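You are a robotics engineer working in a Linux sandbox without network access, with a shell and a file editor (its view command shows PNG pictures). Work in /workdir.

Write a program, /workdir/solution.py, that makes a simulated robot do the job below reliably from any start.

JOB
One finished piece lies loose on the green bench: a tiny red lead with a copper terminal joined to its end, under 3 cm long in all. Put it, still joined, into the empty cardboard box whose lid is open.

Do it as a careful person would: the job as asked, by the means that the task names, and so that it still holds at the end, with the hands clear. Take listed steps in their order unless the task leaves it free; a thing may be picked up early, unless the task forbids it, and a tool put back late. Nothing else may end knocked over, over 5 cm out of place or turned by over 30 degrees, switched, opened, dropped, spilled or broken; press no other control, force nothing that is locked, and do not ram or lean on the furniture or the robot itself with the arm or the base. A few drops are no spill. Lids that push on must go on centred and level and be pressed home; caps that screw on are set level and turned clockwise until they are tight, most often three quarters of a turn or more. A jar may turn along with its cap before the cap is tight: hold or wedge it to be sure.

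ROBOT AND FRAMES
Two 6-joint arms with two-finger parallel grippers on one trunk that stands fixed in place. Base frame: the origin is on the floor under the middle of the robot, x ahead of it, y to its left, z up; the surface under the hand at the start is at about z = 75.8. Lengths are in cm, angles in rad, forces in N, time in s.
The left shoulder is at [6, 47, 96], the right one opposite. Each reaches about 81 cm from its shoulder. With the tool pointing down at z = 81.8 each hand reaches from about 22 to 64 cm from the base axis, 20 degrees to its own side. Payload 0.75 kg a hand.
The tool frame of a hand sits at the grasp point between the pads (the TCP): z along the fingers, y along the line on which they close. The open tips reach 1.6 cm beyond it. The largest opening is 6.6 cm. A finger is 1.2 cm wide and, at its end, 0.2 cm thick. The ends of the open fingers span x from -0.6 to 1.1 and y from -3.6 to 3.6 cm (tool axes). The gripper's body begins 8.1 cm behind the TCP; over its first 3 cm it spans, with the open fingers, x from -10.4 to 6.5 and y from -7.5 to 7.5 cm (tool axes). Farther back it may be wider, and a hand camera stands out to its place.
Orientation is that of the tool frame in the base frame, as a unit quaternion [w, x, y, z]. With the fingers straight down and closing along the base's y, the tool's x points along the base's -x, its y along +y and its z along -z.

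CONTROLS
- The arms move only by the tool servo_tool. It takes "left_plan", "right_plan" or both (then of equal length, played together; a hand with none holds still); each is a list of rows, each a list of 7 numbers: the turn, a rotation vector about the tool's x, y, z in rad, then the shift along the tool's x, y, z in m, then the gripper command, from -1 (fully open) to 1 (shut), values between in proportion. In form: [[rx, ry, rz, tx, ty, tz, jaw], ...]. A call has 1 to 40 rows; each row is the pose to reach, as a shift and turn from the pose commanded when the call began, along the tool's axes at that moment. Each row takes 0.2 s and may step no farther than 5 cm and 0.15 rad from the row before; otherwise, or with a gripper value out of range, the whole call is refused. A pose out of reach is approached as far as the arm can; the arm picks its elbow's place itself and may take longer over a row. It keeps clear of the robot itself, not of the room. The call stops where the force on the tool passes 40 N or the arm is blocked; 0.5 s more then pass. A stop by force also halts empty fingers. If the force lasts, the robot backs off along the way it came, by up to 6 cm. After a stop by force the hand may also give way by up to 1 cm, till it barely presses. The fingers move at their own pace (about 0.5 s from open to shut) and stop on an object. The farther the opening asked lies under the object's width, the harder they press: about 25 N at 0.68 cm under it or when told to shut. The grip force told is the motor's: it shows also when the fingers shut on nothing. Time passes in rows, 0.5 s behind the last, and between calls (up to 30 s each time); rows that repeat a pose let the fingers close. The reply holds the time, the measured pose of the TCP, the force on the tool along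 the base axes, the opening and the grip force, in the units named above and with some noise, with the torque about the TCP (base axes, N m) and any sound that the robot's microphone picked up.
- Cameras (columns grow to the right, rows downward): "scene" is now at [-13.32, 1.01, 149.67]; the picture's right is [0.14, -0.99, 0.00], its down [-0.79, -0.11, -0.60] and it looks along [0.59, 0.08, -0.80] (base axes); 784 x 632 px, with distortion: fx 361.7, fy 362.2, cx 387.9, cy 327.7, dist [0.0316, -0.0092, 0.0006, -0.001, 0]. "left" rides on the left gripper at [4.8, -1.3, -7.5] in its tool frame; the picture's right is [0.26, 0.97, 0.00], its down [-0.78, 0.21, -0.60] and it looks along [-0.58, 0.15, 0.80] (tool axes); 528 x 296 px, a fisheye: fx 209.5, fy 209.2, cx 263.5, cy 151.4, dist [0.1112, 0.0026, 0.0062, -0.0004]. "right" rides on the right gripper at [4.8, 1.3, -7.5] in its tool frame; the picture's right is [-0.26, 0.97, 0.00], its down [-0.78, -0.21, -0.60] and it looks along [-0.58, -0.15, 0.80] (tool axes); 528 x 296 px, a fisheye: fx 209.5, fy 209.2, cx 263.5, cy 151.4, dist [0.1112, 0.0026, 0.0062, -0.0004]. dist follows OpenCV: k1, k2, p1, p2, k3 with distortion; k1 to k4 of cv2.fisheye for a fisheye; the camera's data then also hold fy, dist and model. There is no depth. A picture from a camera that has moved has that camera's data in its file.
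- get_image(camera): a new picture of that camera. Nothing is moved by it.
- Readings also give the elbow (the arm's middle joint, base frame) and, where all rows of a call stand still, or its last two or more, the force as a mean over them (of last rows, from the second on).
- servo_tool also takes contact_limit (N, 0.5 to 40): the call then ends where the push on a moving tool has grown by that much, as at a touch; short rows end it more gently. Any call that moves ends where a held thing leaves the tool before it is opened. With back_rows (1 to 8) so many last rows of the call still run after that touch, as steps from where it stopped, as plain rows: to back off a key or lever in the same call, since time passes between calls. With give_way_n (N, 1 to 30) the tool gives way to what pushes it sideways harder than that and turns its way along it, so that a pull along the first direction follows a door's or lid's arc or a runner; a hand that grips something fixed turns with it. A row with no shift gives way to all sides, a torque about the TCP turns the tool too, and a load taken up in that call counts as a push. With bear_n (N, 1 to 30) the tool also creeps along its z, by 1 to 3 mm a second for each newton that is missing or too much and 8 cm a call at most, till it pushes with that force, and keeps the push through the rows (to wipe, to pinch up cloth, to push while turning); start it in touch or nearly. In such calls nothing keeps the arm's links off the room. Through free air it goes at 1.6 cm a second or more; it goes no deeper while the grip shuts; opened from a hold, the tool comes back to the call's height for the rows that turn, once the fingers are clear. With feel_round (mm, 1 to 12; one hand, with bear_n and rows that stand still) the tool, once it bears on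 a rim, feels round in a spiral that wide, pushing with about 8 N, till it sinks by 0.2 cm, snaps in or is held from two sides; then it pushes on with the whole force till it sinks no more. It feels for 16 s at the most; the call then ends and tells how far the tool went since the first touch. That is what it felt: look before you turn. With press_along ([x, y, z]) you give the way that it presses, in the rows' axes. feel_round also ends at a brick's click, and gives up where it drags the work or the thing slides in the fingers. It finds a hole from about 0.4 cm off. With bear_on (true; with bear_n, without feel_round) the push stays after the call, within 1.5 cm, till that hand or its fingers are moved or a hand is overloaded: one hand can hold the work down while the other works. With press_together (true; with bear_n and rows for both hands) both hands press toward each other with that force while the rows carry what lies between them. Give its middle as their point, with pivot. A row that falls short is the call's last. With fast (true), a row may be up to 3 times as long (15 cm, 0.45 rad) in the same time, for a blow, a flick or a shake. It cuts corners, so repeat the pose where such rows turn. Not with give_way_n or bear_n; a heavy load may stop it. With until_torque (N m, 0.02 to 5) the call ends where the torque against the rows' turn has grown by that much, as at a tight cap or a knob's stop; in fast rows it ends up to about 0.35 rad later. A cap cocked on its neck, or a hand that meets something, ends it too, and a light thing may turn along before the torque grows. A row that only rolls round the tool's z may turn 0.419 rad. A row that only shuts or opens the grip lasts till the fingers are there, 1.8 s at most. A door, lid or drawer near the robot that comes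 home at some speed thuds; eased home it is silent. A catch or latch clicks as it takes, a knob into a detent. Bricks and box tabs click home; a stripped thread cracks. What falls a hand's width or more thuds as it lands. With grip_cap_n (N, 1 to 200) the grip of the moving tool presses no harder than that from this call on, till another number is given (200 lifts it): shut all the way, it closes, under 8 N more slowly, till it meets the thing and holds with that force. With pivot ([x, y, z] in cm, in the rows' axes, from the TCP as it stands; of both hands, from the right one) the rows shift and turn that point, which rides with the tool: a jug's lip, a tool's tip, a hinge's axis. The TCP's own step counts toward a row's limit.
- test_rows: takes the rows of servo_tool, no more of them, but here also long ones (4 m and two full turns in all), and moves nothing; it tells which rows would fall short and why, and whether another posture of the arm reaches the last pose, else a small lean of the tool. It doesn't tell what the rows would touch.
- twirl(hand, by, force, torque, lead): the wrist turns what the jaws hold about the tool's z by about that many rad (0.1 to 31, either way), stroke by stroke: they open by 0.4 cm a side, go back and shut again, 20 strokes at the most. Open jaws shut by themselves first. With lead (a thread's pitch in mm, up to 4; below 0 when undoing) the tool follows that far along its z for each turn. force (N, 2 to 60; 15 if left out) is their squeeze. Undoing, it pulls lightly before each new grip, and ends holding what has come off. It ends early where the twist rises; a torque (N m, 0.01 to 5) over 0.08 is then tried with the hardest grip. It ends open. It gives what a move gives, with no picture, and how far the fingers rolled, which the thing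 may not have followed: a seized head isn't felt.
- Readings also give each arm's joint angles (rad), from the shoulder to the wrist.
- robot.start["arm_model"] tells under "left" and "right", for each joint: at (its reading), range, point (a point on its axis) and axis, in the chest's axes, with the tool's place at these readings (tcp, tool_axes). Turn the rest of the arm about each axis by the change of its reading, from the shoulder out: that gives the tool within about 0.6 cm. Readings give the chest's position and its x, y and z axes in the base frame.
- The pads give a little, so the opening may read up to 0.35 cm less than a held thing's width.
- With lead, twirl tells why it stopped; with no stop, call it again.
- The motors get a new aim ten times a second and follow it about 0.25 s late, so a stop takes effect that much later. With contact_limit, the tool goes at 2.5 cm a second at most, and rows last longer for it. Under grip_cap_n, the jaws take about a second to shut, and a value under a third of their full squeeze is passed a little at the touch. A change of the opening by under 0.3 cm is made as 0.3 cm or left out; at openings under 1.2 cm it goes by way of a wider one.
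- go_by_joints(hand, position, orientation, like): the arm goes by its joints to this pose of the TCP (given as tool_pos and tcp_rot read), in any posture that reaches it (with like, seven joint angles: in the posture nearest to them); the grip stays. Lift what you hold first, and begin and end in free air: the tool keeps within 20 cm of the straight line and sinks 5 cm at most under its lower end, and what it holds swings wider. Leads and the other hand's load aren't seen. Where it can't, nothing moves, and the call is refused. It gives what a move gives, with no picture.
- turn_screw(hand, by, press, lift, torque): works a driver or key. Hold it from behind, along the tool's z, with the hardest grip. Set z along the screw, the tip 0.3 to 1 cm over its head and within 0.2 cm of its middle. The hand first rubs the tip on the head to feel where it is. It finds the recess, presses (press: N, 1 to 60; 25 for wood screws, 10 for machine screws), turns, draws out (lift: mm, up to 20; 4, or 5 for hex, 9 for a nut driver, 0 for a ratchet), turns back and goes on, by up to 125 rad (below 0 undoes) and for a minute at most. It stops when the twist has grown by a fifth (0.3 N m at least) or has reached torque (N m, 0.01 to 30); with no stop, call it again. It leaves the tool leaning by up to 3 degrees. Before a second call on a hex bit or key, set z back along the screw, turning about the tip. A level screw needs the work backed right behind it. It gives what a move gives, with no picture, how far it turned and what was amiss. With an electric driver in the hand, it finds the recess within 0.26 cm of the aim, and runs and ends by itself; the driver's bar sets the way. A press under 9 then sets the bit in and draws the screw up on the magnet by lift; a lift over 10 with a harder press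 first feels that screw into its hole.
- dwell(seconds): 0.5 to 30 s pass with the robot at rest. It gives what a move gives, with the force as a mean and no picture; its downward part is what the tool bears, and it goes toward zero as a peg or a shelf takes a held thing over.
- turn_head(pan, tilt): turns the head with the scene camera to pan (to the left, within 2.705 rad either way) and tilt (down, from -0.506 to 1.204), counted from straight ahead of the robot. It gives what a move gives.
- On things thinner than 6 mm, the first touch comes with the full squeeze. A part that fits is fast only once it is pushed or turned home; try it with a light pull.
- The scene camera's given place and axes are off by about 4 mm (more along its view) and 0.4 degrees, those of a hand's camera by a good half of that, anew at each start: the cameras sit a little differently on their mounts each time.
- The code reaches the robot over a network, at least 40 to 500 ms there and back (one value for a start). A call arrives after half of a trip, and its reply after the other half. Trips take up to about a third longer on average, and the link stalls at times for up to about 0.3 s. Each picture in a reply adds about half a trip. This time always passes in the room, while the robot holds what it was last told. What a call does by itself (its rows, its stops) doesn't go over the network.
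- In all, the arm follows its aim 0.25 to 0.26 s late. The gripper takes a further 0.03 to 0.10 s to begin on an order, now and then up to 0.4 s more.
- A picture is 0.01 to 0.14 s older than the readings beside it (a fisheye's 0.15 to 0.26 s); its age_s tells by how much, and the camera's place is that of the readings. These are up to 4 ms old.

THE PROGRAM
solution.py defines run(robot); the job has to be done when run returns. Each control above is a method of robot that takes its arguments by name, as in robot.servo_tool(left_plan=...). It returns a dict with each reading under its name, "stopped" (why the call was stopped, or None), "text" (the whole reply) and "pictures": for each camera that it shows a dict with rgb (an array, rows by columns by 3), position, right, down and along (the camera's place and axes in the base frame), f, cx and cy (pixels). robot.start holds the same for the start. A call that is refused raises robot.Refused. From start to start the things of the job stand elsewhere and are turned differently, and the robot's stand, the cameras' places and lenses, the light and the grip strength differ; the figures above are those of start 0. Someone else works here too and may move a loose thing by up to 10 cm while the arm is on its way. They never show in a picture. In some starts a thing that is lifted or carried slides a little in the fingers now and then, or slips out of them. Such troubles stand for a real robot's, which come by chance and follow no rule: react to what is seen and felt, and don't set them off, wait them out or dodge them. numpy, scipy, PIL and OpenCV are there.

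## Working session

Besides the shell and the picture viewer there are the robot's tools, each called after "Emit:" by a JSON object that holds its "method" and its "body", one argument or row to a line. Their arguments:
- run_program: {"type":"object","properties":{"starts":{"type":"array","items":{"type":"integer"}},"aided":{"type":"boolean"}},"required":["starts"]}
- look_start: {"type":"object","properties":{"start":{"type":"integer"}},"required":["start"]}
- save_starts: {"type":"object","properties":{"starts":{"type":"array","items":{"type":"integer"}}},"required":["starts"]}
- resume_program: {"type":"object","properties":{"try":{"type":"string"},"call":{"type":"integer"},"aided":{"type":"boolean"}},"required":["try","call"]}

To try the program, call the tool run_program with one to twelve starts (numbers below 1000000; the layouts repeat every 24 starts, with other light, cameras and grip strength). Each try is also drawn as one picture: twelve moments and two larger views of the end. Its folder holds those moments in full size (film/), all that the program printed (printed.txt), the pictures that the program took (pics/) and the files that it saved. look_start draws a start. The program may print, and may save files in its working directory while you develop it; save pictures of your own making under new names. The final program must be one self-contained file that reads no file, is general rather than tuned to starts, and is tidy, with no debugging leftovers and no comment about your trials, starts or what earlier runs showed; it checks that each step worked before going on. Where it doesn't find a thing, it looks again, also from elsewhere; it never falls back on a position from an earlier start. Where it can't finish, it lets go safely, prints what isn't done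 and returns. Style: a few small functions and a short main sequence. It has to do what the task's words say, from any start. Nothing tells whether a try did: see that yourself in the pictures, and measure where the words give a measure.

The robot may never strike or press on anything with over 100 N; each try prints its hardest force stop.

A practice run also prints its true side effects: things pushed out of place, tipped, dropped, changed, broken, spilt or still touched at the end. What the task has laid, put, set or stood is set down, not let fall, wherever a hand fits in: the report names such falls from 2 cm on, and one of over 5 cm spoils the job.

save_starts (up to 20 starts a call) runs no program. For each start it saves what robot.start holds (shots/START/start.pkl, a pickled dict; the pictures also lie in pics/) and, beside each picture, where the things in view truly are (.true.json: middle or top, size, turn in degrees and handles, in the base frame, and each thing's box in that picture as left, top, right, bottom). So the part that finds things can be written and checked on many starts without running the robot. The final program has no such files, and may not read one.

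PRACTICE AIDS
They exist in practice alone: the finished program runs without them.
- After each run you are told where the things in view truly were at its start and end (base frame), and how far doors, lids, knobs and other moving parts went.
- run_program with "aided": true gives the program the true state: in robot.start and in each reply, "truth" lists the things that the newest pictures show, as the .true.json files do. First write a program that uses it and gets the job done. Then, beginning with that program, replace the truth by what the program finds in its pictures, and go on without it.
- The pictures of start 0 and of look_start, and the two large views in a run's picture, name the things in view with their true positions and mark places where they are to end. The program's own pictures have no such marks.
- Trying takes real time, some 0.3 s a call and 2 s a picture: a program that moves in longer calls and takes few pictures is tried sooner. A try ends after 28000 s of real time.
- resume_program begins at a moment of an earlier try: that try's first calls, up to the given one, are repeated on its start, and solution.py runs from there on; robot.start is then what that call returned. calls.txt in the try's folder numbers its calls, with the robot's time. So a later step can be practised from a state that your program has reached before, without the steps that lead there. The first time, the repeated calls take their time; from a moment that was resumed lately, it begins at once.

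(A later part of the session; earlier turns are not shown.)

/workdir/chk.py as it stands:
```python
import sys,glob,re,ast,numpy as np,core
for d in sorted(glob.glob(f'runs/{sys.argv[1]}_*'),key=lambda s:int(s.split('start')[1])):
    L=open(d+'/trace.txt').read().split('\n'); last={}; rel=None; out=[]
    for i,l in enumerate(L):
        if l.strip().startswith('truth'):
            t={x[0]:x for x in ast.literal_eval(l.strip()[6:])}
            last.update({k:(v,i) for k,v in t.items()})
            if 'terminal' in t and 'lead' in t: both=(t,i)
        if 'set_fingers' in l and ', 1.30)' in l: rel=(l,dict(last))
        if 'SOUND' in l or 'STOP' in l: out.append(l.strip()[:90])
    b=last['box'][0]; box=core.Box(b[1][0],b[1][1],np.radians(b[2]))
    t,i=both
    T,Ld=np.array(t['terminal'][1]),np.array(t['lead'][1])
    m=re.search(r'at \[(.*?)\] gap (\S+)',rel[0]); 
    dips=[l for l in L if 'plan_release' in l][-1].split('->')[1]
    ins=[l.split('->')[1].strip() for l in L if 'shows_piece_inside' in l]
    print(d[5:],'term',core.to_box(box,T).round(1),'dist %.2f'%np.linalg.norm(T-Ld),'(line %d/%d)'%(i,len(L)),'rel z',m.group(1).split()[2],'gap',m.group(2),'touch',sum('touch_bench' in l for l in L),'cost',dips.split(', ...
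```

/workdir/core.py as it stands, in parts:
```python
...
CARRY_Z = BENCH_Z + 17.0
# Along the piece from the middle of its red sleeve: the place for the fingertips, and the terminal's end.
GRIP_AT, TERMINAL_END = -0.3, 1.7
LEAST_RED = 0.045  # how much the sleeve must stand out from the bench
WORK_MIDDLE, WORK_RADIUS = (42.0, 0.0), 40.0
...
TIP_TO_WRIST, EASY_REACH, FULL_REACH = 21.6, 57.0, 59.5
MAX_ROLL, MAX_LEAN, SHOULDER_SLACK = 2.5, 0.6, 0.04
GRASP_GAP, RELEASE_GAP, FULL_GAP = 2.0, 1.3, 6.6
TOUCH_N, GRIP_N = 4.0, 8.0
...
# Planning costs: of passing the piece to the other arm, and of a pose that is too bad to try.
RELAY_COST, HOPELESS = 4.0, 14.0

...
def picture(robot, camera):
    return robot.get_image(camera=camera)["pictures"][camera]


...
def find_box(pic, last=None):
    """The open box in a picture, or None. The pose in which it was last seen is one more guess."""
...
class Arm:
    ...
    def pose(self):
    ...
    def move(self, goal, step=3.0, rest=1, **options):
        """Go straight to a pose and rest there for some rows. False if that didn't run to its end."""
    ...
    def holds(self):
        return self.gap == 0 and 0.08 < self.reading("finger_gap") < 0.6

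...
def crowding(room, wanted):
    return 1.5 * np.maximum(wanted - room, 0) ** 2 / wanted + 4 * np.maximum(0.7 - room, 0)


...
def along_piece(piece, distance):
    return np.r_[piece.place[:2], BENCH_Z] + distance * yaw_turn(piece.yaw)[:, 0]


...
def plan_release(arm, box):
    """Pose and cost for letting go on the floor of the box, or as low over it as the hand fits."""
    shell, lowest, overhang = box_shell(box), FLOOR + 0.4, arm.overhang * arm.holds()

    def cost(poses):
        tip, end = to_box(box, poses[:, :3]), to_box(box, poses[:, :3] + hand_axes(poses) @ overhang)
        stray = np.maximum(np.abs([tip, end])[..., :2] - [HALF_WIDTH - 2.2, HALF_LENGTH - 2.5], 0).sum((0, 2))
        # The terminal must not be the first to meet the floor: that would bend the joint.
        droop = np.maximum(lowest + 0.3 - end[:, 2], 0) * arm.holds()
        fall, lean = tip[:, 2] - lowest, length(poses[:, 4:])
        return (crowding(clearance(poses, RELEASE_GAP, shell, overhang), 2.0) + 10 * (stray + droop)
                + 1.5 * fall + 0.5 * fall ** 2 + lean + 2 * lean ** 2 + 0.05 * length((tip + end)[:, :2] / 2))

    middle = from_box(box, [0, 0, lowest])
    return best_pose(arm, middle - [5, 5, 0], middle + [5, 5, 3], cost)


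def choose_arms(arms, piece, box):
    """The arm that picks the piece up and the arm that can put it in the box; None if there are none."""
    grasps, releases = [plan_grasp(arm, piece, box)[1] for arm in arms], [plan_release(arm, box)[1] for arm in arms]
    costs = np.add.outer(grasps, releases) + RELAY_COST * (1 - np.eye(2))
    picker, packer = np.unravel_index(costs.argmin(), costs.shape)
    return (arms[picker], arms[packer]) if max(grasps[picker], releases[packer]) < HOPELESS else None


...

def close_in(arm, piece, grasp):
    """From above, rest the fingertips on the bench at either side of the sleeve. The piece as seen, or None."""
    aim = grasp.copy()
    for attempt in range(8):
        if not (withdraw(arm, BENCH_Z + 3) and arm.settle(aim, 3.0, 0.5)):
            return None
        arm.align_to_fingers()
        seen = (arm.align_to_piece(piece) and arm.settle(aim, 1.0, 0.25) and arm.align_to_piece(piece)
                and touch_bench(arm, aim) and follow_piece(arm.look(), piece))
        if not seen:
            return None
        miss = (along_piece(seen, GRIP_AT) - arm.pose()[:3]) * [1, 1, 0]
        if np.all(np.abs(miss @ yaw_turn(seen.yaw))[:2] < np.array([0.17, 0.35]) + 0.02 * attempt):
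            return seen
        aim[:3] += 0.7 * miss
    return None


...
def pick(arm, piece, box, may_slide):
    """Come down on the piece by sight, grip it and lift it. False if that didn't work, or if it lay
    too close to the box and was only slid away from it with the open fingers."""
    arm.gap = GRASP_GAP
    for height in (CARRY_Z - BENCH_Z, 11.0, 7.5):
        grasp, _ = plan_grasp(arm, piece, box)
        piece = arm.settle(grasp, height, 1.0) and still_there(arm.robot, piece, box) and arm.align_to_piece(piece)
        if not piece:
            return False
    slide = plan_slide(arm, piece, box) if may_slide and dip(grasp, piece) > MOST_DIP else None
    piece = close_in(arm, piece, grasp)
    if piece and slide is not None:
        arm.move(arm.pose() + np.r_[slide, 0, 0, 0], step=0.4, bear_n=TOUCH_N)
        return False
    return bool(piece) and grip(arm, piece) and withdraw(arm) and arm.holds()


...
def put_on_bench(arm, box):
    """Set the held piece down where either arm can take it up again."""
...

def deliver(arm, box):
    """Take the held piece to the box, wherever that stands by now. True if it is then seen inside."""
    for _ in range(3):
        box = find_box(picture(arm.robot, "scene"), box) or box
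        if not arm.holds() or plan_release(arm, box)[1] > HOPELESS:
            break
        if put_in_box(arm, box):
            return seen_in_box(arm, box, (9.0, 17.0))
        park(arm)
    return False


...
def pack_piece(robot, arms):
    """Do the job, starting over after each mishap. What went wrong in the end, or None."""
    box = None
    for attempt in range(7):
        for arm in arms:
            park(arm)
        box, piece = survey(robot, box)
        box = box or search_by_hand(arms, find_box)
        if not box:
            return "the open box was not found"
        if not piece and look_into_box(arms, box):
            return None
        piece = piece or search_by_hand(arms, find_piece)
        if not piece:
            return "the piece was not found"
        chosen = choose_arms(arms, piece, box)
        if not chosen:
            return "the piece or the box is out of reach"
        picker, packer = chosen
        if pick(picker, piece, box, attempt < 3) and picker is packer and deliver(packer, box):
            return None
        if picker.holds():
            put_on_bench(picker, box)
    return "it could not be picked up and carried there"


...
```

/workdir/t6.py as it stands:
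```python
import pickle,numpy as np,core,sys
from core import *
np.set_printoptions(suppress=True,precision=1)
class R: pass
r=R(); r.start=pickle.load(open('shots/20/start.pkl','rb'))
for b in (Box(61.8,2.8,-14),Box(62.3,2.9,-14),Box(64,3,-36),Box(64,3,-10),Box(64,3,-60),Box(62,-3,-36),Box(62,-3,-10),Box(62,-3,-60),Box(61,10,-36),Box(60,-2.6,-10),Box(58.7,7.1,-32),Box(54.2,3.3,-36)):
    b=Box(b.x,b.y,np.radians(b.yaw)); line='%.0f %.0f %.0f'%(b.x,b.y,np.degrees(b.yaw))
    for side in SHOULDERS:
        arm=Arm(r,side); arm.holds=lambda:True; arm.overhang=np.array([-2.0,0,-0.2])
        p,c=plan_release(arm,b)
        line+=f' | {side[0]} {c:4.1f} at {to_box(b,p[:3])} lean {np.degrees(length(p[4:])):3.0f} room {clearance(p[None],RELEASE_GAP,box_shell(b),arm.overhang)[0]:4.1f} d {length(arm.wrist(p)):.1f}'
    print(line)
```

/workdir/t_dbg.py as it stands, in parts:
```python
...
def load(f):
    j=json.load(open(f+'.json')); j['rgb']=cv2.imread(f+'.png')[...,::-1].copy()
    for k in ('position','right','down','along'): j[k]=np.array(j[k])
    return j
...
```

```bash
cd /workdir && python - <<'E'
s=open('core.py').read()
s=s.replace("MAX_ROLL, MAX_LEAN, SHOULDER_SLACK = 2.5, 0.6, 0.04","MAX_ROLL, MAX_LEAN, SHOULDER_SLACK = 2.5, 0.8, 0.04")
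s=s.replace("+ 1.5 * fall + 0.5 * fall ** 2 + lean","+ 1.5 * fall + 0.2 * fall ** 2 + lean")
s=s.replace("middle + [5, 5, 3], cost)","middle + [5, 5, 3.5], cost)")
s=s.replace("+ 4 * np.maximum(0.7 - room, 0)\n","+ 4 * np.maximum(0.7 - room, 0) + 6 * np.maximum(-room, 0)\n")
s=s.replace("RELAY_COST, HOPELESS = 4.0, 14.0","RELAY_COST, HOPELESS = 4.0, 20.0")
open('core.py','w').write(s)
E
python t6.py; python t_plan2.py | cut -c1-200
```

```text
62 3 -14 | l 10.8 at [2.3 1.6 3.9] lean  38 room  0.7 d 59.4 | r 15.1 at [ 1.3 -0.9  4.2] lean  46 room  0.2 d 59.5
62 3 -14 | l 11.1 at [0.7 2.1 4.2] lean  34 room  0.7 d 59.4 | r 16.9 at [-0.  -2.7  4.3] lean  40 room -0.0 d 59.5
64 3 -36 | l 17.6 at [0.9 0.1 4.3] lean  41 room -0.1 d 59.5 | r 20.3 at [-0.9 -2.1  4.3] lean  43 room -0.3 d 59.5
64 3 -10 | l 13.3 at [0.6 2.  4.2] lean  37 room  0.5 d 59.5 | r 23.4 at [-0.5 -3.8  4.3] lean  40 room -0.5 d 59.5
64 3 -60 | l 13.6 at [ 0.8 -2.3  4.3] lean  38 room  0.4 d 59.5 | r 20.8 at [ 0.7 -2.   4.3] lean  44 room -0.3 d 59.5
62 -3 -36 | l 25.5 at [-2.3  4.4  1. ] lean  46 room -1.2 d 57.2 | r  6.7 at [-0.2  0.4  2.4] lean  35 room  0.7 d 59.3
62 -3 -10 | l 20.2 at [-0.6  3.8  4.3] lean  38 room -0.3 d 59.5 | r  8.0 at [ 1.7 -0.3  2.7] lean  38 room  0.7 d 59.5
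62 -3 -60 | l 23.2 at [ 0.8 -4.3  4.3] lean  45 room -0.5 d 59.5 | r  6.4 at [0.6 0.1 2.4] lean  35 room  0.8 d 59.3
61 10 -36 | l  5.0 at [ 2.3 -1.8  1.8] lean  26 room  0.7 d 59.3 | r 28.6 at [-1.4 -5.1  0.8] lean  46 room -1.3 d 58.7
60 -3 -10 | l 13.8 at [0.8 1.6 4.3] lean  39 room  0.4 d 59.5 | r  6.0 at [ 1.4 -0.8  2. ] lean  30 room  0.7 d 59.5
59 7 -32 | l  4.7 at [2.3 3.3 1.6] lean  25 room  0.7 d 59.1 | r 15.6 at [-0.2 -0.7  4.3] lean  45 room  0.2 d 59.5
54 3 -36 | l  3.6 at [2.3 0.4 1.3] lean  24 room  0.8 d 58.6 | r  4.3 at [ 0.5 -0.3  1.7] lean  29 room  0.9 d 59.0
 0 left  grasp  0.8 skew  178 dip   8 side  -3 room  8.5 | rel0  0.2 |  0.2 at [-0.  -0.4  0.8] end [-2.1 -0.4  1.1] lean   1 room  1.6 |  0.2 at [ 0.1 -0.8  0.8] end [ 2.1 -0.8  1.1] lean   0 room  1
 1 right grasp  0.3 skew  179 dip   5 side  -0 room  4.8 | rel0  0.8 |  1.1 at [ 0.5 -0.5  0.9] end [-1.5 -0.3  1.1] lean  18 room  1.3 |  0.9 at [ 0.2 -0.9  0.8] end [ 2.3 -0.9  1.1] lean  15 room  1
 2 right grasp  0.3 skew  179 dip   5 side   0 room  3.6 | rel0  0.6 |  0.8 at [-0.1 -2.3  0.9] end [ 1.9 -2.3  1.1] lean   4 room  1.6 |  0.6 at [-0.3 -2.9  0.8] end [-0.2 -0.9  1.1] lean   3 room  1
 3 left  grasp  1.2 skew -176 dip   8 side  -3 room  2.0 | rel0  0.2 |  0.2 at [ 0.1 -0.   0.8] end [ 2.1 -0.   1.1] lean   1 room  1.6 |  0.2 at [-0.  -0.5  0.8] end [-2.  -0.5  1.1] lean   1 room  1
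 4 right grasp  0.2 skew -180 dip   5 side   0 room  3.2 | rel0  0.3 |  0.3 at [-0.2 -0.1  0.9] end [-2.3 -0.1  1.1] lean   2 room  1.6 |  0.4 at [0.2 1.3 0.9] end [2.2 1.3 1.1] lean   1 room  1.6
 5 right grasp  1.3 skew  178 dip   8 side   4 room  2.0 | rel0  0.4 |  0.5 at [0.2 0.2 0.9] end [-1.8  0.2  1.1] lean   2 room  1.6 |  0.4 at [0.3 0.8 0.8] end [2.3 0.8 1.1] lean   2 room  1.6
 6 right grasp  0.7 skew -174 dip   5 side   2 room  2.4 | rel0  2.6 |  2.8 at [ 0.1 -0.4  1. ] end [-2.  -0.5  1.1] lean  24 room  0.9 |  2.6 at [ 0.8 -1.   0.9] end [0.8 0.8 1.8] lean  23 room  0.8
 7 right grasp  0.2 skew -180 dip   5 side   0 room  7.2 | rel0  1.5 |  1.6 at [-0.  -0.6  0.9] end [-2.1 -0.7  1.1] lean  19 room  1.2 |  1.4 at [-0.4 -1.1  0.8] end [-0.4  0.8  1.6] lean  19 room  1
 8 right grasp  0.6 skew   -0 dip   5 side  -0 room  3.0 | rel0  0.5 |  0.9 at [-1.3 -0.4  0.8] end [-1.3  1.7  1.1] lean  11 room  1.3 |  1.0 at [-0.7  1.7  1.1] end [1.4 1.7 1.1] lean   6 room  1.7
 9 left  grasp  5.6 skew -167 dip  25 side   1 room  1.1 | rel0  0.2 |  0.2 at [-0.  -0.4  0.8] end [-1.8 -0.4  1.7] lean   0 room  1.6 |  0.2 at [-0.1 -1.2  0.8] end [ 1.7 -1.2  1.7] lean   1 room  1
10 right grasp  0.2 skew -180 dip   5 side  -0 room  3.9 | rel0  0.5 |  0.7 at [-0.2 -2.   0.9] end [-2.3 -2.2  1.1] lean   2 room  1.4 |  0.5 at [-0.1 -1.8  0.8] end [-0.   0.2  1.1] lean   3 room  1
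11 right grasp  0.2 skew -180 dip   5 side   0 room 16.3 | rel0  3.5 |  3.8 at [-2.2 -1.4  1.8] end [-0.2 -1.4  1.2] lean  26 room  1.2 |  3.8 at [-2.1 -1.1  1.8] end [-1.8  0.8  2.5] lean  27 room  1
12 right grasp  1.2 skew -171 dip   5 side   3 room  2.0 | rel0  0.3 |  0.5 at [ 0.1 -0.2  0.9] end [ 2.1 -0.2  1.1] lean   1 room  1.7 |  0.5 at [-0.2 -1.9  0.9] end [-2.2 -1.8  1.1] lean   2 room  1
13 right grasp  0.3 skew  180 dip   5 side   1 room  2.7 | rel0  0.3 |  0.5 at [ 0.3 -0.6  0.8] end [ 2.3 -0.6  1.1] lean   2 room  1.6 |  0.5 at [-0.3 -1.4  0.8] end [-2.3 -1.4  1.1] lean   2 room  1
14 left  grasp  1.0 skew  177 dip   8 side  -4 room  3.4 | rel0  0.2 |  0.2 at [-0.1 -0.   0.8] end [-2.1 -0.   1.1] lean   1 room  1.6 |  0.2 at [ 0.  -1.   0.8] end [ 2.1 -1.   1.1] lean   0 room  1
15 right grasp  0.3 skew  180 dip   6 side   0 room  2.8 | rel0  0.5 |  0.9 at [-1.1 -1.2  0.8] end [-1.1 -3.2  1.1] lean   9 room  1.3 |  0.9 at [-1.2  1.   0.8] end [-1.2  3.1  1.1] lean  10 room  1
16 left  grasp  2.3 skew  171 dip   6 side   5 room  1.4 | rel0  0.2 |  0.4 at [-0.2  2.1  0.8] end [-2.2  2.1  1.1] lean   2 room  1.6 |  0.3 at [ 0.3 -1.   0.8] end [ 2.3 -1.   1.1] lean   2 room  1
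17 right grasp  0.2 skew  180 dip   5 side  -0 room  4.0 | rel0  0.2 |  0.4 at [-0.2 -2.1  0.9] end [-2.3 -2.1  1.1] lean   2 room  1.6 |  0.3 at [ 0.2 -0.7  0.8] end [ 2.2 -0.6  1.1] lean   3 room  1
18 right grasp  0.2 skew  180 dip   5 side  -0 room  4.7 | rel0  1.0 |  1.4 at [-1.8 -2.4  1. ] end [-1.8 -4.5  1.1] lean  15 room  1.3 |  1.1 at [-1.8 -2.2  0.8] end [-1.8 -0.2  1.1] lean  16 room  1
19 left  grasp  0.9 skew  177 dip   8 side  -3 room  5.0 | rel0  0.2 |  0.3 at [ 0.  -0.8  0.8] end [ 2.1 -0.8  1.1] lean   1 room  1.6 |  0.3 at [-0.  -0.9  0.8] end [-2.  -0.9  1.1] lean   0 room  1
20 left  grasp  6.6 skew -164 dip  24 side   2 room  0.7 | rel0  2.6 |  2.6 at [2.3 2.2 1. ] end [0.3 2.2 1.1] lean  23 room  1.0 |  3.6 at [2.3 0.4 1.3] end [ 1.9 -1.3  2.3] lean  24 room  0.8
21 right grasp  0.2 skew  180 dip   5 side  -0 room  5.4 | rel0  0.3 |  0.5 at [-0.2 -1.3  0.9] end [-2.2 -1.3  1.1] lean   2 room  1.6 |  0.5 at [ 0.2 -0.3  0.9] end [ 2.2 -0.3  1.1] lean   1 room  1
22 right grasp  0.4 skew -177 dip   5 side   1 room  2.6 | rel0  0.2 |  0.4 at [-0.1 -1.8  0.9] end [-2.2 -1.8  1.1] lean   1 room  1.6 |  0.3 at [ 0.2 -0.9  0.9] end [ 2.3 -0.9  1.1] lean   2 room  1
23 left  grasp  1.6 skew    3 dip  11 side   1 room  2.2 | rel0  0.2 |  0.2 at [ 0.2 -0.1  0.8] end [-1.8 -0.1  1.1] lean   1 room  1.6 |  0.2 at [-0.1 -0.3  0.8] end [ 1.9 -0.3  1.1] lean   1 room  1
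```

```bash
cd /workdir && python - <<'E'
s=open('core.py').read()
s=s.replace("""# Along the piece from the middle of its red sleeve: the place for the fingertips, and the terminal's end.
GRIP_AT, TERMINAL_END = -0.3, 1.7
""","""# Along the piece from the middle of its red sleeve: where to grip it, where to push it, and the terminal's end.
GRIP_AT, PUSH_AT, TERMINAL_END = -0.3, 0.25, 1.7
""")
s=s.replace('''def close_in(arm, piece, grasp):
    """From above, rest the fingertips on the bench at either side of the sleeve. The piece as seen, or None."""
    aim = grasp.copy()
''','''def close_in(arm, piece, grasp, at):
    """From above, rest the fingertips on the bench at either side of the piece. The piece as seen, or None."""
    aim = np.r_[along_piece(piece, at), grasp[3:]]
''')
s=s.replace("miss = (along_piece(seen, GRIP_AT) - arm.pose()[:3])","miss = (along_piece(seen, at) - arm.pose()[:3])")
s=s.replace('''    piece = close_in(arm, piece, grasp)
    if piece and slide is not None:
        arm.move(arm.pose() + np.r_[slide, 0, 0, 0], step=0.4, bear_n=TOUCH_N)
        return False
    return bool''','''    if slide is not None:
        if close_in(arm, piece, grasp, PUSH_AT):
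            arm.move(arm.pose() + np.r_[slide, 0, 0, 0], step=0.4, bear_n=TOUCH_N)
        return False
    piece = close_in(arm, piece, grasp, GRIP_AT)
    return bool''')
s=s.replace('''def deliver(arm, box):
    """Take the held piece to the box, wherever that stands by now. True if it is then seen inside."""
    for _ in range(3):
        box = find_box(picture(arm.robot, "scene"), box) or box
        if not arm.holds() or plan_release(arm, box)[1] > HOPELESS:
            break
''','''def deliver(arm, arms, box):
    """Take the held piece to the box, wherever that stands by now. True if it is then seen inside."""
    for _ in range(3):
        box = find_box(picture(arm.robot, "scene"), box) or box
        costs = {each: plan_release(each, box)[1] for each in arms}
        if not arm.holds() or costs[arm] > min(HOPELESS, min(costs.values()) + RELAY_COST):
            break
''')
s=s.replace('''        chosen = choose_arms(arms, piece, box)
        if not chosen:
            return "the piece or the box is out of reach"
        picker, packer = chosen
        if pick(picker, piece, box, attempt < 3) and picker is packer and deliver(packer, box):
            return None
        if picker.holds():
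            put_on_bench(picker, box)
''','''        arm = choose_arm(arms, piece, box)
        if not arm:
            return "the piece or the box is out of reach"
        if pick(arm, piece, box, attempt < 3) and deliver(arm, arms, box):
            return None
        if arm.holds():
            put_on_bench(arm, box)
''')
s=s.replace('''def choose_arms(arms, piece, box):
    """The arm that picks the piece up and the arm that can put it in the box; None if there are none."""
''','''def choose_arm(arms, piece, box):
    """The arm that is to pick the piece up, though the other may have to put it in the box; or None."""
''')
s=s.replace("return (arms[picker], arms[packer]) if max(","return arms[picker] if max(")
open('core.py','w').write(s)
d=open('debug_tail.py').read().replace("choose_arms","choose_arm")
open('debug_tail.py','w').write(d)
E
cat core.py debug_tail.py > solution.py && python -c "import solution"
```

```text
(no output)
```

Emit:
{"method": "run_program", "body": {
  "starts": [212,164,188,236,260,129,153,116],
  "aided": true
}}

```text
start 212: the program ran to its end; ended at 95 s after 69 calls; force stops 0; side effects: none; picture: runs/029_start212/film.png
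truly, at the start (base frame, cm): packing box middle [54.2, 3.3, 79.2], turned -36.0 degrees; packing box lid middle [62.5, 14.8, 86.4], turned to 150.0 degrees (shut 0.0, open 150.0); parts scoop middle [57.3, -29.0, 77.6], turned -45.0 degrees; parts scale tare button middle [66.4, -9.1, 77.9], slid to -0.0 (shut 0.0, open 0.2)
truly, at the end (base frame, cm): joined copper terminal middle [53.0, 2.1, 76.7], turned -43.0 degrees; packing box middle [54.2, 3.3, 79.2], turned -36.0 degrees
truly, parts that move: packing box lid turns from 0 (shut) to 150 (open) degrees: 150 at the start, 150 to 150 on the way, 150 at the end; parts scale tare button slides from 0 (shut) to 2 (open) mm: -0 at the start, -0 to -0 on the way, -0 at the end
#4 survey(, None) -> [Box(54.79,3.26,324.9), Piece(44.81,-2.09,yaw 140)] 
#14 plan_slide(left, Piece(44.81,-2.09,yaw 144), Box(54.79,3.26,324.9)) -> [-2.67 -3.62  0.  ] 
#22 pick(left, Piece(44.81,-2.09,yaw 140), Box(54.79,3.26,324.9), True) -> False 
#27 survey(, Box(54.79,3.26,324.9)) -> [Box(54.72,3.25,324.8), Piece(42.85,-3.37,yaw 84)] 
#48 grip right at -0.20/-0.15 skew -168 dip 5 side 5 gap 0.27 F 9
The piece lies in the box.

start 164: the program ran to its end; ended at 88 s after 68 calls; force stops 0; side effects: none; picture: runs/029_start164/film.png
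truly, at the start (base frame, cm): packing box middle [54.2, 3.3, 79.2], turned -36.0 degrees; parts scoop middle [57.3, -29.0, 77.6], turned -45.0 degrees; packing box lid middle [62.5, 14.8, 86.4], turned to 150.0 degrees (shut 0.0, open 150.0); parts scale tare button middle [66.4, -9.1, 77.9], slid to -0.0 (shut 0.0, open 0.2)
truly, at the end (base frame, cm): joined copper terminal middle [55.6, 3.2, 76.7], turned -138.0 degrees; packing box middle [54.2, 3.3, 79.2], turned -36.0 degrees
truly, parts that move: packing box lid turns from 0 (shut) to 150 (open) degrees: 150 at the start, 150 to 150 on the way, 150 at the end; parts scale tare button slides from 0 (shut) to 2 (open) mm: -0 at the start, -0 to -0 on the way, -0 at the end
#4 survey(, None) -> [Box(54.67,2.88,324.8), Piece(44.79,-2.49,yaw 138)] 
#14 plan_slide(left, Piece(44.79,-2.49,yaw 142), Box(54.67,2.88,324.8)) -> [-2.75 -3.56  0.  ] 
#22 pick(left, Piece(44.79,-2.49,yaw 138), Box(54.67,2.88,324.8), True) -> False 
#27 survey(, Box(54.67,2.88,324.8)) -> [Box(54.72,2.86,325.1), Piece(42.58,-4.01,yaw 66)] 
#48 grip right at -0.14/-0.02 skew -9 dip 3 side -1 gap 0.28 F 8
The piece lies in the box.

start 188: the program ran to its end; ended at 112 s after 88 calls; force stops 0; side effects: none; picture: runs/029_start188/film.png
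truly, at the start (base frame, cm): packing box middle [54.2, 3.3, 79.2], turned -36.0 degrees; packing box lid middle [62.5, 14.8, 86.4], turned to 150.0 degrees (shut 0.0, open 150.0); parts scoop middle [57.3, -29.0, 77.6], turned -45.0 degrees
truly, at the end (base frame, cm): joined copper terminal middle [55.2, 3.5, 76.6], turned -38.0 degrees; packing box middle [54.2, 3.3, 79.2], turned -36.0 degrees
truly, parts that move: packing box lid turns from 0 (shut) to 150 (open) degrees: 150 at the start, 150 to 150 on the way, 150 at the end; parts scale tare button slides from 0 (shut) to 2 (open) mm: -0 at the start, -0 to -0 on the way, -0 at the end
#4 survey(, None) -> [Box(55.34,3.42,324.7), Piece(45.47,-2.01,yaw 137)] 
#14 plan_slide(left, Piece(45.47,-2.01,yaw 143), Box(55.34,3.42,324.7)) -> [-2.69 -3.61  0.  ] 
#32 pick(left, Piece(45.47,-2.01,yaw 137), Box(55.34,3.42,324.7), True) -> False 
#37 survey(, Box(55.34,3.42,324.7)) -> [Box(55.32,3.42,324.5), Piece(43.69,-3.06,yaw 84)] 
#68 grip left at -0.22/0.28 skew -169 dip 9 side 7 gap 0.28 F 9
The piece lies in the box.

start 236: the program ran to its end; ended at 90 s after 81 calls; force stops 0; side effects: none; picture: runs/029_start236/film.png
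truly, at the start (base frame, cm): packing box middle [54.2, 3.3, 79.2], turned -36.0 degrees; packing box lid middle [62.5, 14.8, 86.4], turned to 150.0 degrees (shut 0.0, open 150.0); parts scoop middle [57.3, -29.0, 77.6], turned -45.0 degrees
truly, at the end (base frame, cm): joined copper terminal middle [55.4, 3.1, 76.7], turned -50.0 degrees; packing box middle [54.2, 3.3, 79.2], turned -36.0 degrees
truly, parts that move: packing box lid turns from 0 (shut) to 150 (open) degrees: 150 at the start, 150 to 150 on the way, 150 at the end; parts scale tare button slides from 0 (shut) to 2 (open) mm: -0 at the start, -0 to -0 on the way, -0 at the end
#4 survey(, None) -> [Box(54.59,3.36,324.7), Piece(44.72,-2.00,yaw 139)] 
#14 plan_slide(left, Piece(44.72,-2.00,yaw 144), Box(54.59,3.36,324.7)) -> [-2.67 -3.62  0.  ] 
#22 pick(left, Piece(44.72,-2.00,yaw 139), Box(54.59,3.36,324.7), True) -> False 
#27 survey(, Box(54.59,3.36,324.7)) -> [Box(54.66,3.35,324.6), Piece(43.42,-3.84,yaw 67)] 
      SOUND ['heard: pop']
#61 grip right at -0.14/-0.04 skew -9 dip 1 side -1 gap 0.29 F 10
Not done: the joined piece is not in the box; its terminal was heard to come off.

start 260: the program ran to its end; ended at 94 s after 79 calls; force stops 0; side effects: none; picture: runs/029_start260/film.png
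truly, at the start (base frame, cm): packing box middle [54.2, 3.3, 79.2], turned -36.0 degrees; packing box lid middle [62.5, 14.8, 86.4], turned to 150.0 degrees (shut 0.0, open 150.0); parts scoop middle [57.3, -29.0, 77.6], turned -45.0 degrees
truly, at the end (base frame, cm): joined copper terminal middle [54.8, 3.9, 76.6], turned -126.0 degrees; packing box middle [54.2, 3.2, 79.2], turned -35.0 degrees
truly, parts that move: packing box lid turns from 0 (shut) to 150 (open) degrees: 150 at the start, 150 to 150 on the way, 150 at the end; parts scale tare button slides from 0 (shut) to 2 (open) mm: -0 at the start, -0 to -0 on the way, -0 at the end
#4 survey(, None) -> [Box(55.34,3.30,324.4), Piece(45.13,-1.69,yaw 139)] 
#14 plan_slide(left, Piece(45.13,-1.69,yaw 144), Box(55.34,3.30,324.4)) -> [-2.64 -3.65  0.  ] 
#32 pick(left, Piece(45.13,-1.69,yaw 139), Box(55.34,3.30,324.4), True) -> False 
#37 survey(, Box(55.34,3.30,324.4)) -> [Box(55.35,3.26,324.7), Piece(43.44,-3.49,yaw 73)] 
#59 grip right at -0.35/-0.01 skew -9 dip 2 side -3 gap 0.27 F 9
The piece lies in the box.

start 129: the program ran to its end; ended at 137 s after 94 calls; force stops 0; side effects: none; picture: runs/029_start129/film.png
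truly, at the start (base frame, cm): joined copper terminal middle [32.0, -5.0, 76.3], turned 0.0 degrees; packing box middle [38.1, 6.7, 79.2], turned 7.0 degrees; packing box lid middle [36.4, 20.9, 86.4], turned to 150.0 degrees (shut 0.0, open 150.0); earphone jack middle [51.6, 30.0, 76.3], turned -90.0 degrees; earphone cord middle [41.1, 36.2, 76.1]; power bank middle [30.5, 37.0, 77.1], turned -98.0 degrees; parts scale tare button middle [53.4, 5.5, 77.9], slid to -0.0 (shut 0.0, open 0.2); joined red lead middle [33.1, -4.9, 76.2], turned 0.0 degrees; used blue glove middle [41.7, 47.0, 81.3]; teal scrap pail middle [41.4, 47.4, 81.3], turned -90.0 degrees; parts scale middle [62.0, 11.0, 76.9], turned -90.0 degrees; earphone middle [34.3, 46.2, 76.7], turned -85.0 degrees; tea bottle cap middle [48.3, 60.7, 93.3], turned -162.0 degrees
truly, at the end (base frame, cm): packing box middle [38.1, 6.7, 79.2], turned 7.0 degrees; power bank middle [30.5, 37.0, 77.1], turned -98.0 degrees; packing box lid middle [36.4, 20.9, 86.4], turned to 150.0 degrees (shut 0.0, open 150.0); used blue glove middle [41.7, 47.0, 81.3]; teal scrap pail middle [41.4, 47.4, 81.3], turned -90.0 degrees; earphone middle [34.3, 46.2, 76.7], turned -85.0 degrees; tea bottle cap middle [48.3, 60.7, 93.3], turned -162.0 degrees; earphone cord middle [41.1, 36.2, 76.1]; phone middle [35.6, 59.8, 76.4], turned -102.0 degrees; tea bottle middle [48.3, 60.7, 85.0], turned -162.0 degrees; earphone jack middle [51.6, 30.0, 76.3], turned -90.0 degrees
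truly, parts that move: packing box lid turns from 0 (shut) to 150 (open) degrees: 150 at the start, 150 to 150 on the way, 150 at the end; parts scale tare button slides from 0 (shut) to 2 (open) mm: -0 at the start, -0 to -0 on the way, -0 at the end
#4 survey(, None) -> [Box(38.43,7.14,7.1), Piece(33.19,-4.70,yaw -178)] 
#14 plan_slide(left, Piece(33.19,-4.70,yaw -178), Box(38.43,7.14,7.1)) -> [ 0.19 -4.5   0.  ] 
#33 pick(left, Piece(33.19,-4.70,yaw -178), Box(38.43,7.14,7.1), True) -> False 
#40 survey(, Box(38.43,7.14,7.1)) -> [Box(38.43,7.02,7.2), Piece(32.84,-6.80,yaw 142)] 
#74 grip left at -0.14/-0.08 skew -174 dip 9 side 0 gap 0.27 F 8
The piece lies in the box.

start 153: the program ran to its end; ended at 71 s after 57 calls; force stops 0; side effects: none; picture: runs/029_start153/film.png
truly, at the start (base frame, cm): packing box middle [38.1, 6.7, 79.2], turned 7.0 degrees; packing box lid middle [36.4, 20.9, 86.4], turned to 150.0 degrees (shut 0.0, open 150.0); joined red lead middle [33.1, -4.9, 76.2], turned 0.0 degrees; parts scale tare button middle [53.4, 5.5, 77.9], slid to -0.0 (shut 0.0, open 0.2); power bank middle [30.5, 37.0, 77.1], turned -98.0 degrees; earphone cord middle [41.1, 36.2, 76.1]; earphone jack middle [51.6, 30.0, 76.3], turned -90.0 degrees; parts scale middle [62.0, 11.0, 76.9], turned -90.0 degrees; used blue glove middle [41.7, 47.0, 81.3]; parts scoop middle [61.0, -15.0, 77.6], turned 0.0 degrees; teal scrap pail middle [41.4, 47.4, 81.3], turned -90.0 degrees; earphone middle [34.3, 46.2, 76.7], turned -85.0 degrees
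truly, at the end (base frame, cm): joined copper terminal middle [36.8, 6.6, 76.7], turned 6.0 degrees; packing box middle [38.1, 6.7, 79.2], turned 7.0 degrees; power bank middle [30.5, 37.0, 77.1], turned -98.0 degrees; used blue glove middle [41.7, 47.0, 81.3]; packing box lid middle [36.4, 20.9, 86.4], turned to 150.0 degrees (shut 0.0, open 150.0); teal scrap pail middle [41.4, 47.4, 81.3], turned -90.0 degrees; earphone middle [34.3, 46.2, 76.7], turned -85.0 degrees; tea bottle cap middle [48.3, 60.7, 93.3], turned -162.0 degrees; earphone cord middle [41.1, 36.2, 76.1]; phone middle [35.6, 59.8, 76.4], turned -102.0 degrees; tea bottle middle [48.3, 60.7, 85.0], turned -162.0 degrees; earphone jack middle [51.6, 30.0, 76.3], turned -90.0 degrees
truly, parts that move: packing box lid turns from 0 (shut) to 150 (open) degrees: 150 at the start, 150 to 150 on the way, 150 at the end; parts scale tare button slides from 0 (shut) to 2 (open) mm: -0 at the start, -0 to -0 on the way, -0 at the end
#4 survey(, None) -> [Box(38.40,5.93,7.2), Piece(33.06,-5.74,yaw 180)] 
#14 plan_slide(left, Piece(33.06,-5.74,yaw -178), Box(38.40,5.93,7.2)) -> None 
#37 grip left at -0.25/0.18 skew -169 dip 22 side -1 gap 0.26 F 9
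The piece lies in the box.

start 116: the program ran to its end; ended at 89 s after 59 calls; force stops 0; side effects: none; picture: runs/029_start116/film.png
truly, at the start (base frame, cm): packing box middle [54.2, 3.3, 79.2], turned -36.0 degrees; parts scoop middle [57.3, -29.0, 77.6], turned -45.0 degrees; packing box lid middle [62.5, 14.8, 86.4], turned to 150.0 degrees (shut 0.0, open 150.0); parts scale tare button middle [66.4, -9.1, 77.9], slid to -0.0 (shut 0.0, open 0.2)
truly, at the end (base frame, cm): joined copper terminal middle [56.3, -2.8, 76.7], turned -116.0 degrees; packing box middle [56.9, -2.6, 79.2], turned -19.0 degrees
truly, parts that move: packing box lid turns from 0 (shut) to 150 (open) degrees: 150 at the start, 150 to 150 on the way, 150 at the end; parts scale tare button slides from 0 (shut) to 2 (open) mm: -0 at the start, -0 to -0 on the way, -0 at the end; second third parts cabinet drawer slides from 0 (shut) to 125 (open) mm: 0 at the start, 0 to 0 on the way, 0 at the end; top third parts cabinet drawer slides from 0 (shut) to 125 (open) mm: 0 at the start, 0 to 0 on the way, 0 at the end; second second parts cabinet drawer slides from 0 (shut) to 125 (open) mm: 0 at the start, 0 to 0 on the way, 0 at the end; third third parts cabinet drawer slides from 0 (shut) to 125 (open) mm: 0 at the start, 0 to 0 on the way, 0 at the end; third second parts cabinet drawer slides from 0 (shut) to 125 (open) mm: 0 at the start, 0 to 0 on the way, 0 at the end; bottom second parts cabinet drawer slides from 0 (shut) to 125 (open) mm: 0 at the start, 0 to 0 on the way, 0 at the end
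#4 survey(, None) -> [Box(54.44,3.83,324.9), Piece(44.52,-1.55,yaw 140)] 
#13 still_there(, Piece(44.52,-1.55,yaw 143), Box(54.44,3.83,324.9)) -> False 
#13 pick(left, Piece(44.52,-1.55,yaw 140), Box(54.44,3.83,324.9), True) -> False 
#18 survey(, Box(54.44,3.83,324.9)) -> [Box(56.97,-1.99,341.4), Piece(44.49,-1.53,yaw 141)] 
#39 grip right at -0.43/0.06 skew -176 dip 5 side 4 gap 0.35 F 8
The piece lies in the box.
```

```bash
cd /workdir && python chk.py 029 | cut -c1-150; grep -B12 -A14 -m1 "SOUND" runs/029_start236/trace.txt | cut -c1-190; tail -14 runs/029_start236/trace.txt | grep truth; python - <<'E'
import pickle
L=pickle.load(open('/workdir/runs/029_start236/log.pkl','rb'))
print([(n,c) for n,c,*_ in L])
for n,c,p,t,r in L[-6:]:
    if c!='inside': print(n,[(x['name'],x['centre'],x.get('tilt'),x.get('yaw')) for x in t or [] if 'joined' in x['name']])
E
```

```text
029_start116 term [-0.5 -0.4  0.7] dist 1.14 (line 127/140) rel z 77.13 gap 1.36/0.0 touch 1 cost  2.78]  ['True'] []
029_start129 term [-1.5 -0.6  0.6] dist 1.04 (line 182/196) rel z 76.61 gap 1.29/0.1 touch 4 cost  0.19]  ['True'] []
029_start153 term [-1.3  0.1  0.7] dist 1.12 (line 111/124) rel z 76.81 gap 1.26/0.1 touch 2 cost  0.17]  ['True'] []
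029_start164 term [1.2 0.7 0.7] dist 1.14 (line 147/160) rel z 77.64 gap 1.29/0.1 touch 2 cost  4.07]  ['True'] []
029_start188 term [0.7 0.7 0.6] dist 1.14 (line 179/192) rel z 77.54 gap 1.29/0.0 touch 4 cost  2.83]  ['True'] []
029_start212 term [-0.3 -1.7  0.7] dist 1.08 (line 151/164) rel z 77.73 gap 1.27/0.0 touch 2 cost  4.32]  ['True'] []
029_start236 term [1.1 0.5 0.7] dist 1.28 (line 166/179) rel z 77.26 gap 1.28/0.1 touch 3 cost  3.55]  ['True'] ["SOUND ['heard: pop']"]
029_start260 term [0.1 0.9 0.6] dist 1.14 (line 164/177) rel z 77.71 gap 1.28/0.0 touch 3 cost  3.95]  ['True'] []
#54 follow_piece(pic, Piece(43.42,-3.84,yaw 64)) -> Piece(43.41,-3.80,yaw 66) 
#54 align_to_piece(right, Piece(43.42,-3.84,yaw 64)) -> Piece(43.42,-3.84,yaw 66) err [ 1.2  1.6 -0. ] [ 0.28 -0.56  0.  ] sd [1.8 1.8 2.8] [0.11 0.1  0.17]
#55 move_bear_n(right, [43.22 -4.17 76.91 54.7  -2.3   0.2 ]) -> True off [ 0.13  0.19 -0.87  0.1   0.5  -0.3 ] F [3.1, 4.7, 9.0] d 57.7 gap 2.05/0.2 t 59.1
#55 touch_bench(right, [43.22 -4.21 76.   54.7  -2.3   0.2 ]) -> True err [ 1.2  1.6 -0. ] [ 0.29 -0.56 -0.01] sd [1.8 1.8 2.8] [0.1  0.1  0.09]
#56 follow_piece(pic, Piece(43.42,-3.84,yaw 64)) -> Piece(43.39,-3.84,yaw 64) 
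#56 close_in(right, Piece(43.42,-3.84,yaw 64), [43.3  -4.11 76.   54.7  -2.3   0.2 ], -0.30) -> Piece(43.39,-3.84,yaw 64) 
#57 set_fingers(right, 1.30) -> None at [43.05 -3.74 76.   54.9  -1.4  -0.1 ] gap 1.28/1.4
      truth [('terminal', [43.8, -3.0, 76.3], ''), ('box', [54.2, 3.3, 79.2], -36.0), ('lead', [43.2, -4.0, 76.2], '')]
#58 set_fingers(right, 0.88) -> None at [42.94 -3.68 76.01 55.   -1.6  -0.1 ] gap 0.99/1.4
      truth [('terminal', [43.4, -2.8, 76.3], ''), ('box', [54.2, 3.3, 79.2], -36.0), ('lead', [42.8, -3.7, 76.2], '')]
#59 set_fingers(right, 0.46) -> None at [42.85 -3.58 75.99 55.   -1.4  -0.  ] gap 0.46/1.7
      truth [('terminal', [43.6, -2.5, 76.3], ''), ('box', [54.2, 3.3, 79.2], -36.0), ('lead', [42.8, -3.7, 76.4], '')]
      SOUND ['heard: pop']
#60 set_fingers(right, 0) -> None at [42.89 -3.6  76.   55.   -1.6  -0.1 ] gap 0.29/9.8
#61 set_fingers(right, 0) -> None at [42.9 -3.6 76.  55.  -1.6 -0.1] gap 0.29/9.5
      truth [('terminal', [43.7, -2.7, 76.3], ''), ('box', [54.2, 3.3, 79.2], -36.0), ('lead', [43.1, -3.9, 76.4], '')]
#62 move(right, [43.37 -3.01 78.3  55.    0.2  -1.5 ]) -> True off [-0.24 -0.83 -2.26 -0.3  -1.7   1.3 ] F [18.4, 23.7, -3.3] d 57.6 gap 0.26/9.6 t 66.4
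      truth [('terminal', [43.7, -2.4, 92.5], ''), ('box', [54.2, 3.3, 79.2], -36.0), ('lead', [43.1, -3.5, 92.5], '')]
#63 move(right, [42.86 -3.12 93.   55.    5.1  -5.4 ]) -> True off [ 0.34 -0.37 -0.71 -0.1  -0.6  -0.  ] F [-0.2, -0.6, -8.9] d 57.6 gap 0.26/9.7 t 70.0
#63 pick(right, Piece(43.42,-3.84,yaw 67), Box(54.66,3.35,324.6), True) -> True 
#64 find_box(pic, Box(54.66,3.35,324.6)) -> Box(54.61,3.34,324.9) 
#64 plan_release(left, Box(54.61,3.34,324.9)) -> [[ 56.6    2.18  77.3  -36.1  -19.1  -18.4 ], 4.05] 
#64 plan_release(right, Box(54.61,3.34,324.9)) -> [[ 54.92   3.    78.05  54.    23.4  -20.4 ], 4.90] 
#64 plan_release(right, Box(54.61,3.34,324.9)) -> [[ 54.92   3.    78.05  54.    23.4  -20.4 ], 4.90] 
      truth [('terminal', [49.2, -2.9, 94.2], ''), ('box', [54.2, 3.3, 79.2], -36.0), ('lead', [48.6, -3.9, 93.7], '')]
#65 move(right, [ 49.   -3.8  93.   54.   23.4 -20.4]) -> True off [-0.36  0.19  0.68  0.3   0.6   0.1 ] F [15.0, 18.1, 0.6] d 52.2 gap 0.26/9.5 t 72.9
#65 settle(right, [ 54.92   3.    78.05  54.    23.4  -20.4 ], 17.00, 1.50) -> True 
      truth [('terminal', [54.9, 3.3, 78.4], ''), ('box', [54.2, 3.3, 79.2], -36.0), ('lead', [54.3, 2.3, 77.9], '')]
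      truth [('terminal', [55.4, 3.1, 76.7], ''), ('box', [54.2, 3.3, 79.2], -36.0), ('lead', [54.5, 2.2, 76.6], '')]
      truth [('terminal', [55.4, 3.1, 76.7], ''), ('box', [54.2, 3.3, 79.2], -36.0)]
[(4, 'scene'), (6, 'scene'), (7, 'left'), (9, 'scene'), (10, 'left'), (12, 'scene'), (13, 'left'), (14, 'left'), (16, 'left'), (17, 'left'), (19, 'left'), (21, 'left'), (27, 'scene'), (29, 'scene'), (30, 'right'), (32, 'scene'), (33, 'right'), (35, 'scene'), (36, 'right'), (38, 'right'), (39, 'right'), (42, 'right'), (44, 'right'), (48, 'right'), (49, 'right'), (54, 'right'), (56, 'right'), (64, 'scene'), (66, 'right'), (69, 'right'), (71, 'right'), (78, 'right'), (78, 'inside')]
64 [('joined copper terminal', [43.7, -2.4, 92.5], 96, -41.0), ('joined red lead', [43.1, -3.5, 92.5], 100, -25.0)]
66 [('joined copper terminal', [49.2, -2.9, 94.2], 121, -62.0), ('joined red lead', [48.6, -3.9, 93.7], 125, -5.0)]
69 [('joined copper terminal', [50.8, -0.7, 89.4], 117, -60.0), ('joined red lead', [50.3, -1.7, 88.9], 121, -8.0)]
71 [('joined copper terminal', [52.3, 0.9, 84.7], 117, -60.0), ('joined red lead', [51.7, -0.1, 84.3], 120, -9.0)]
78 [('joined copper terminal', [55.4, 3.1, 76.7], 90, -50.0), ('joined red lead', [54.5, 2.2, 76.6], 90, -51.0)]
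```

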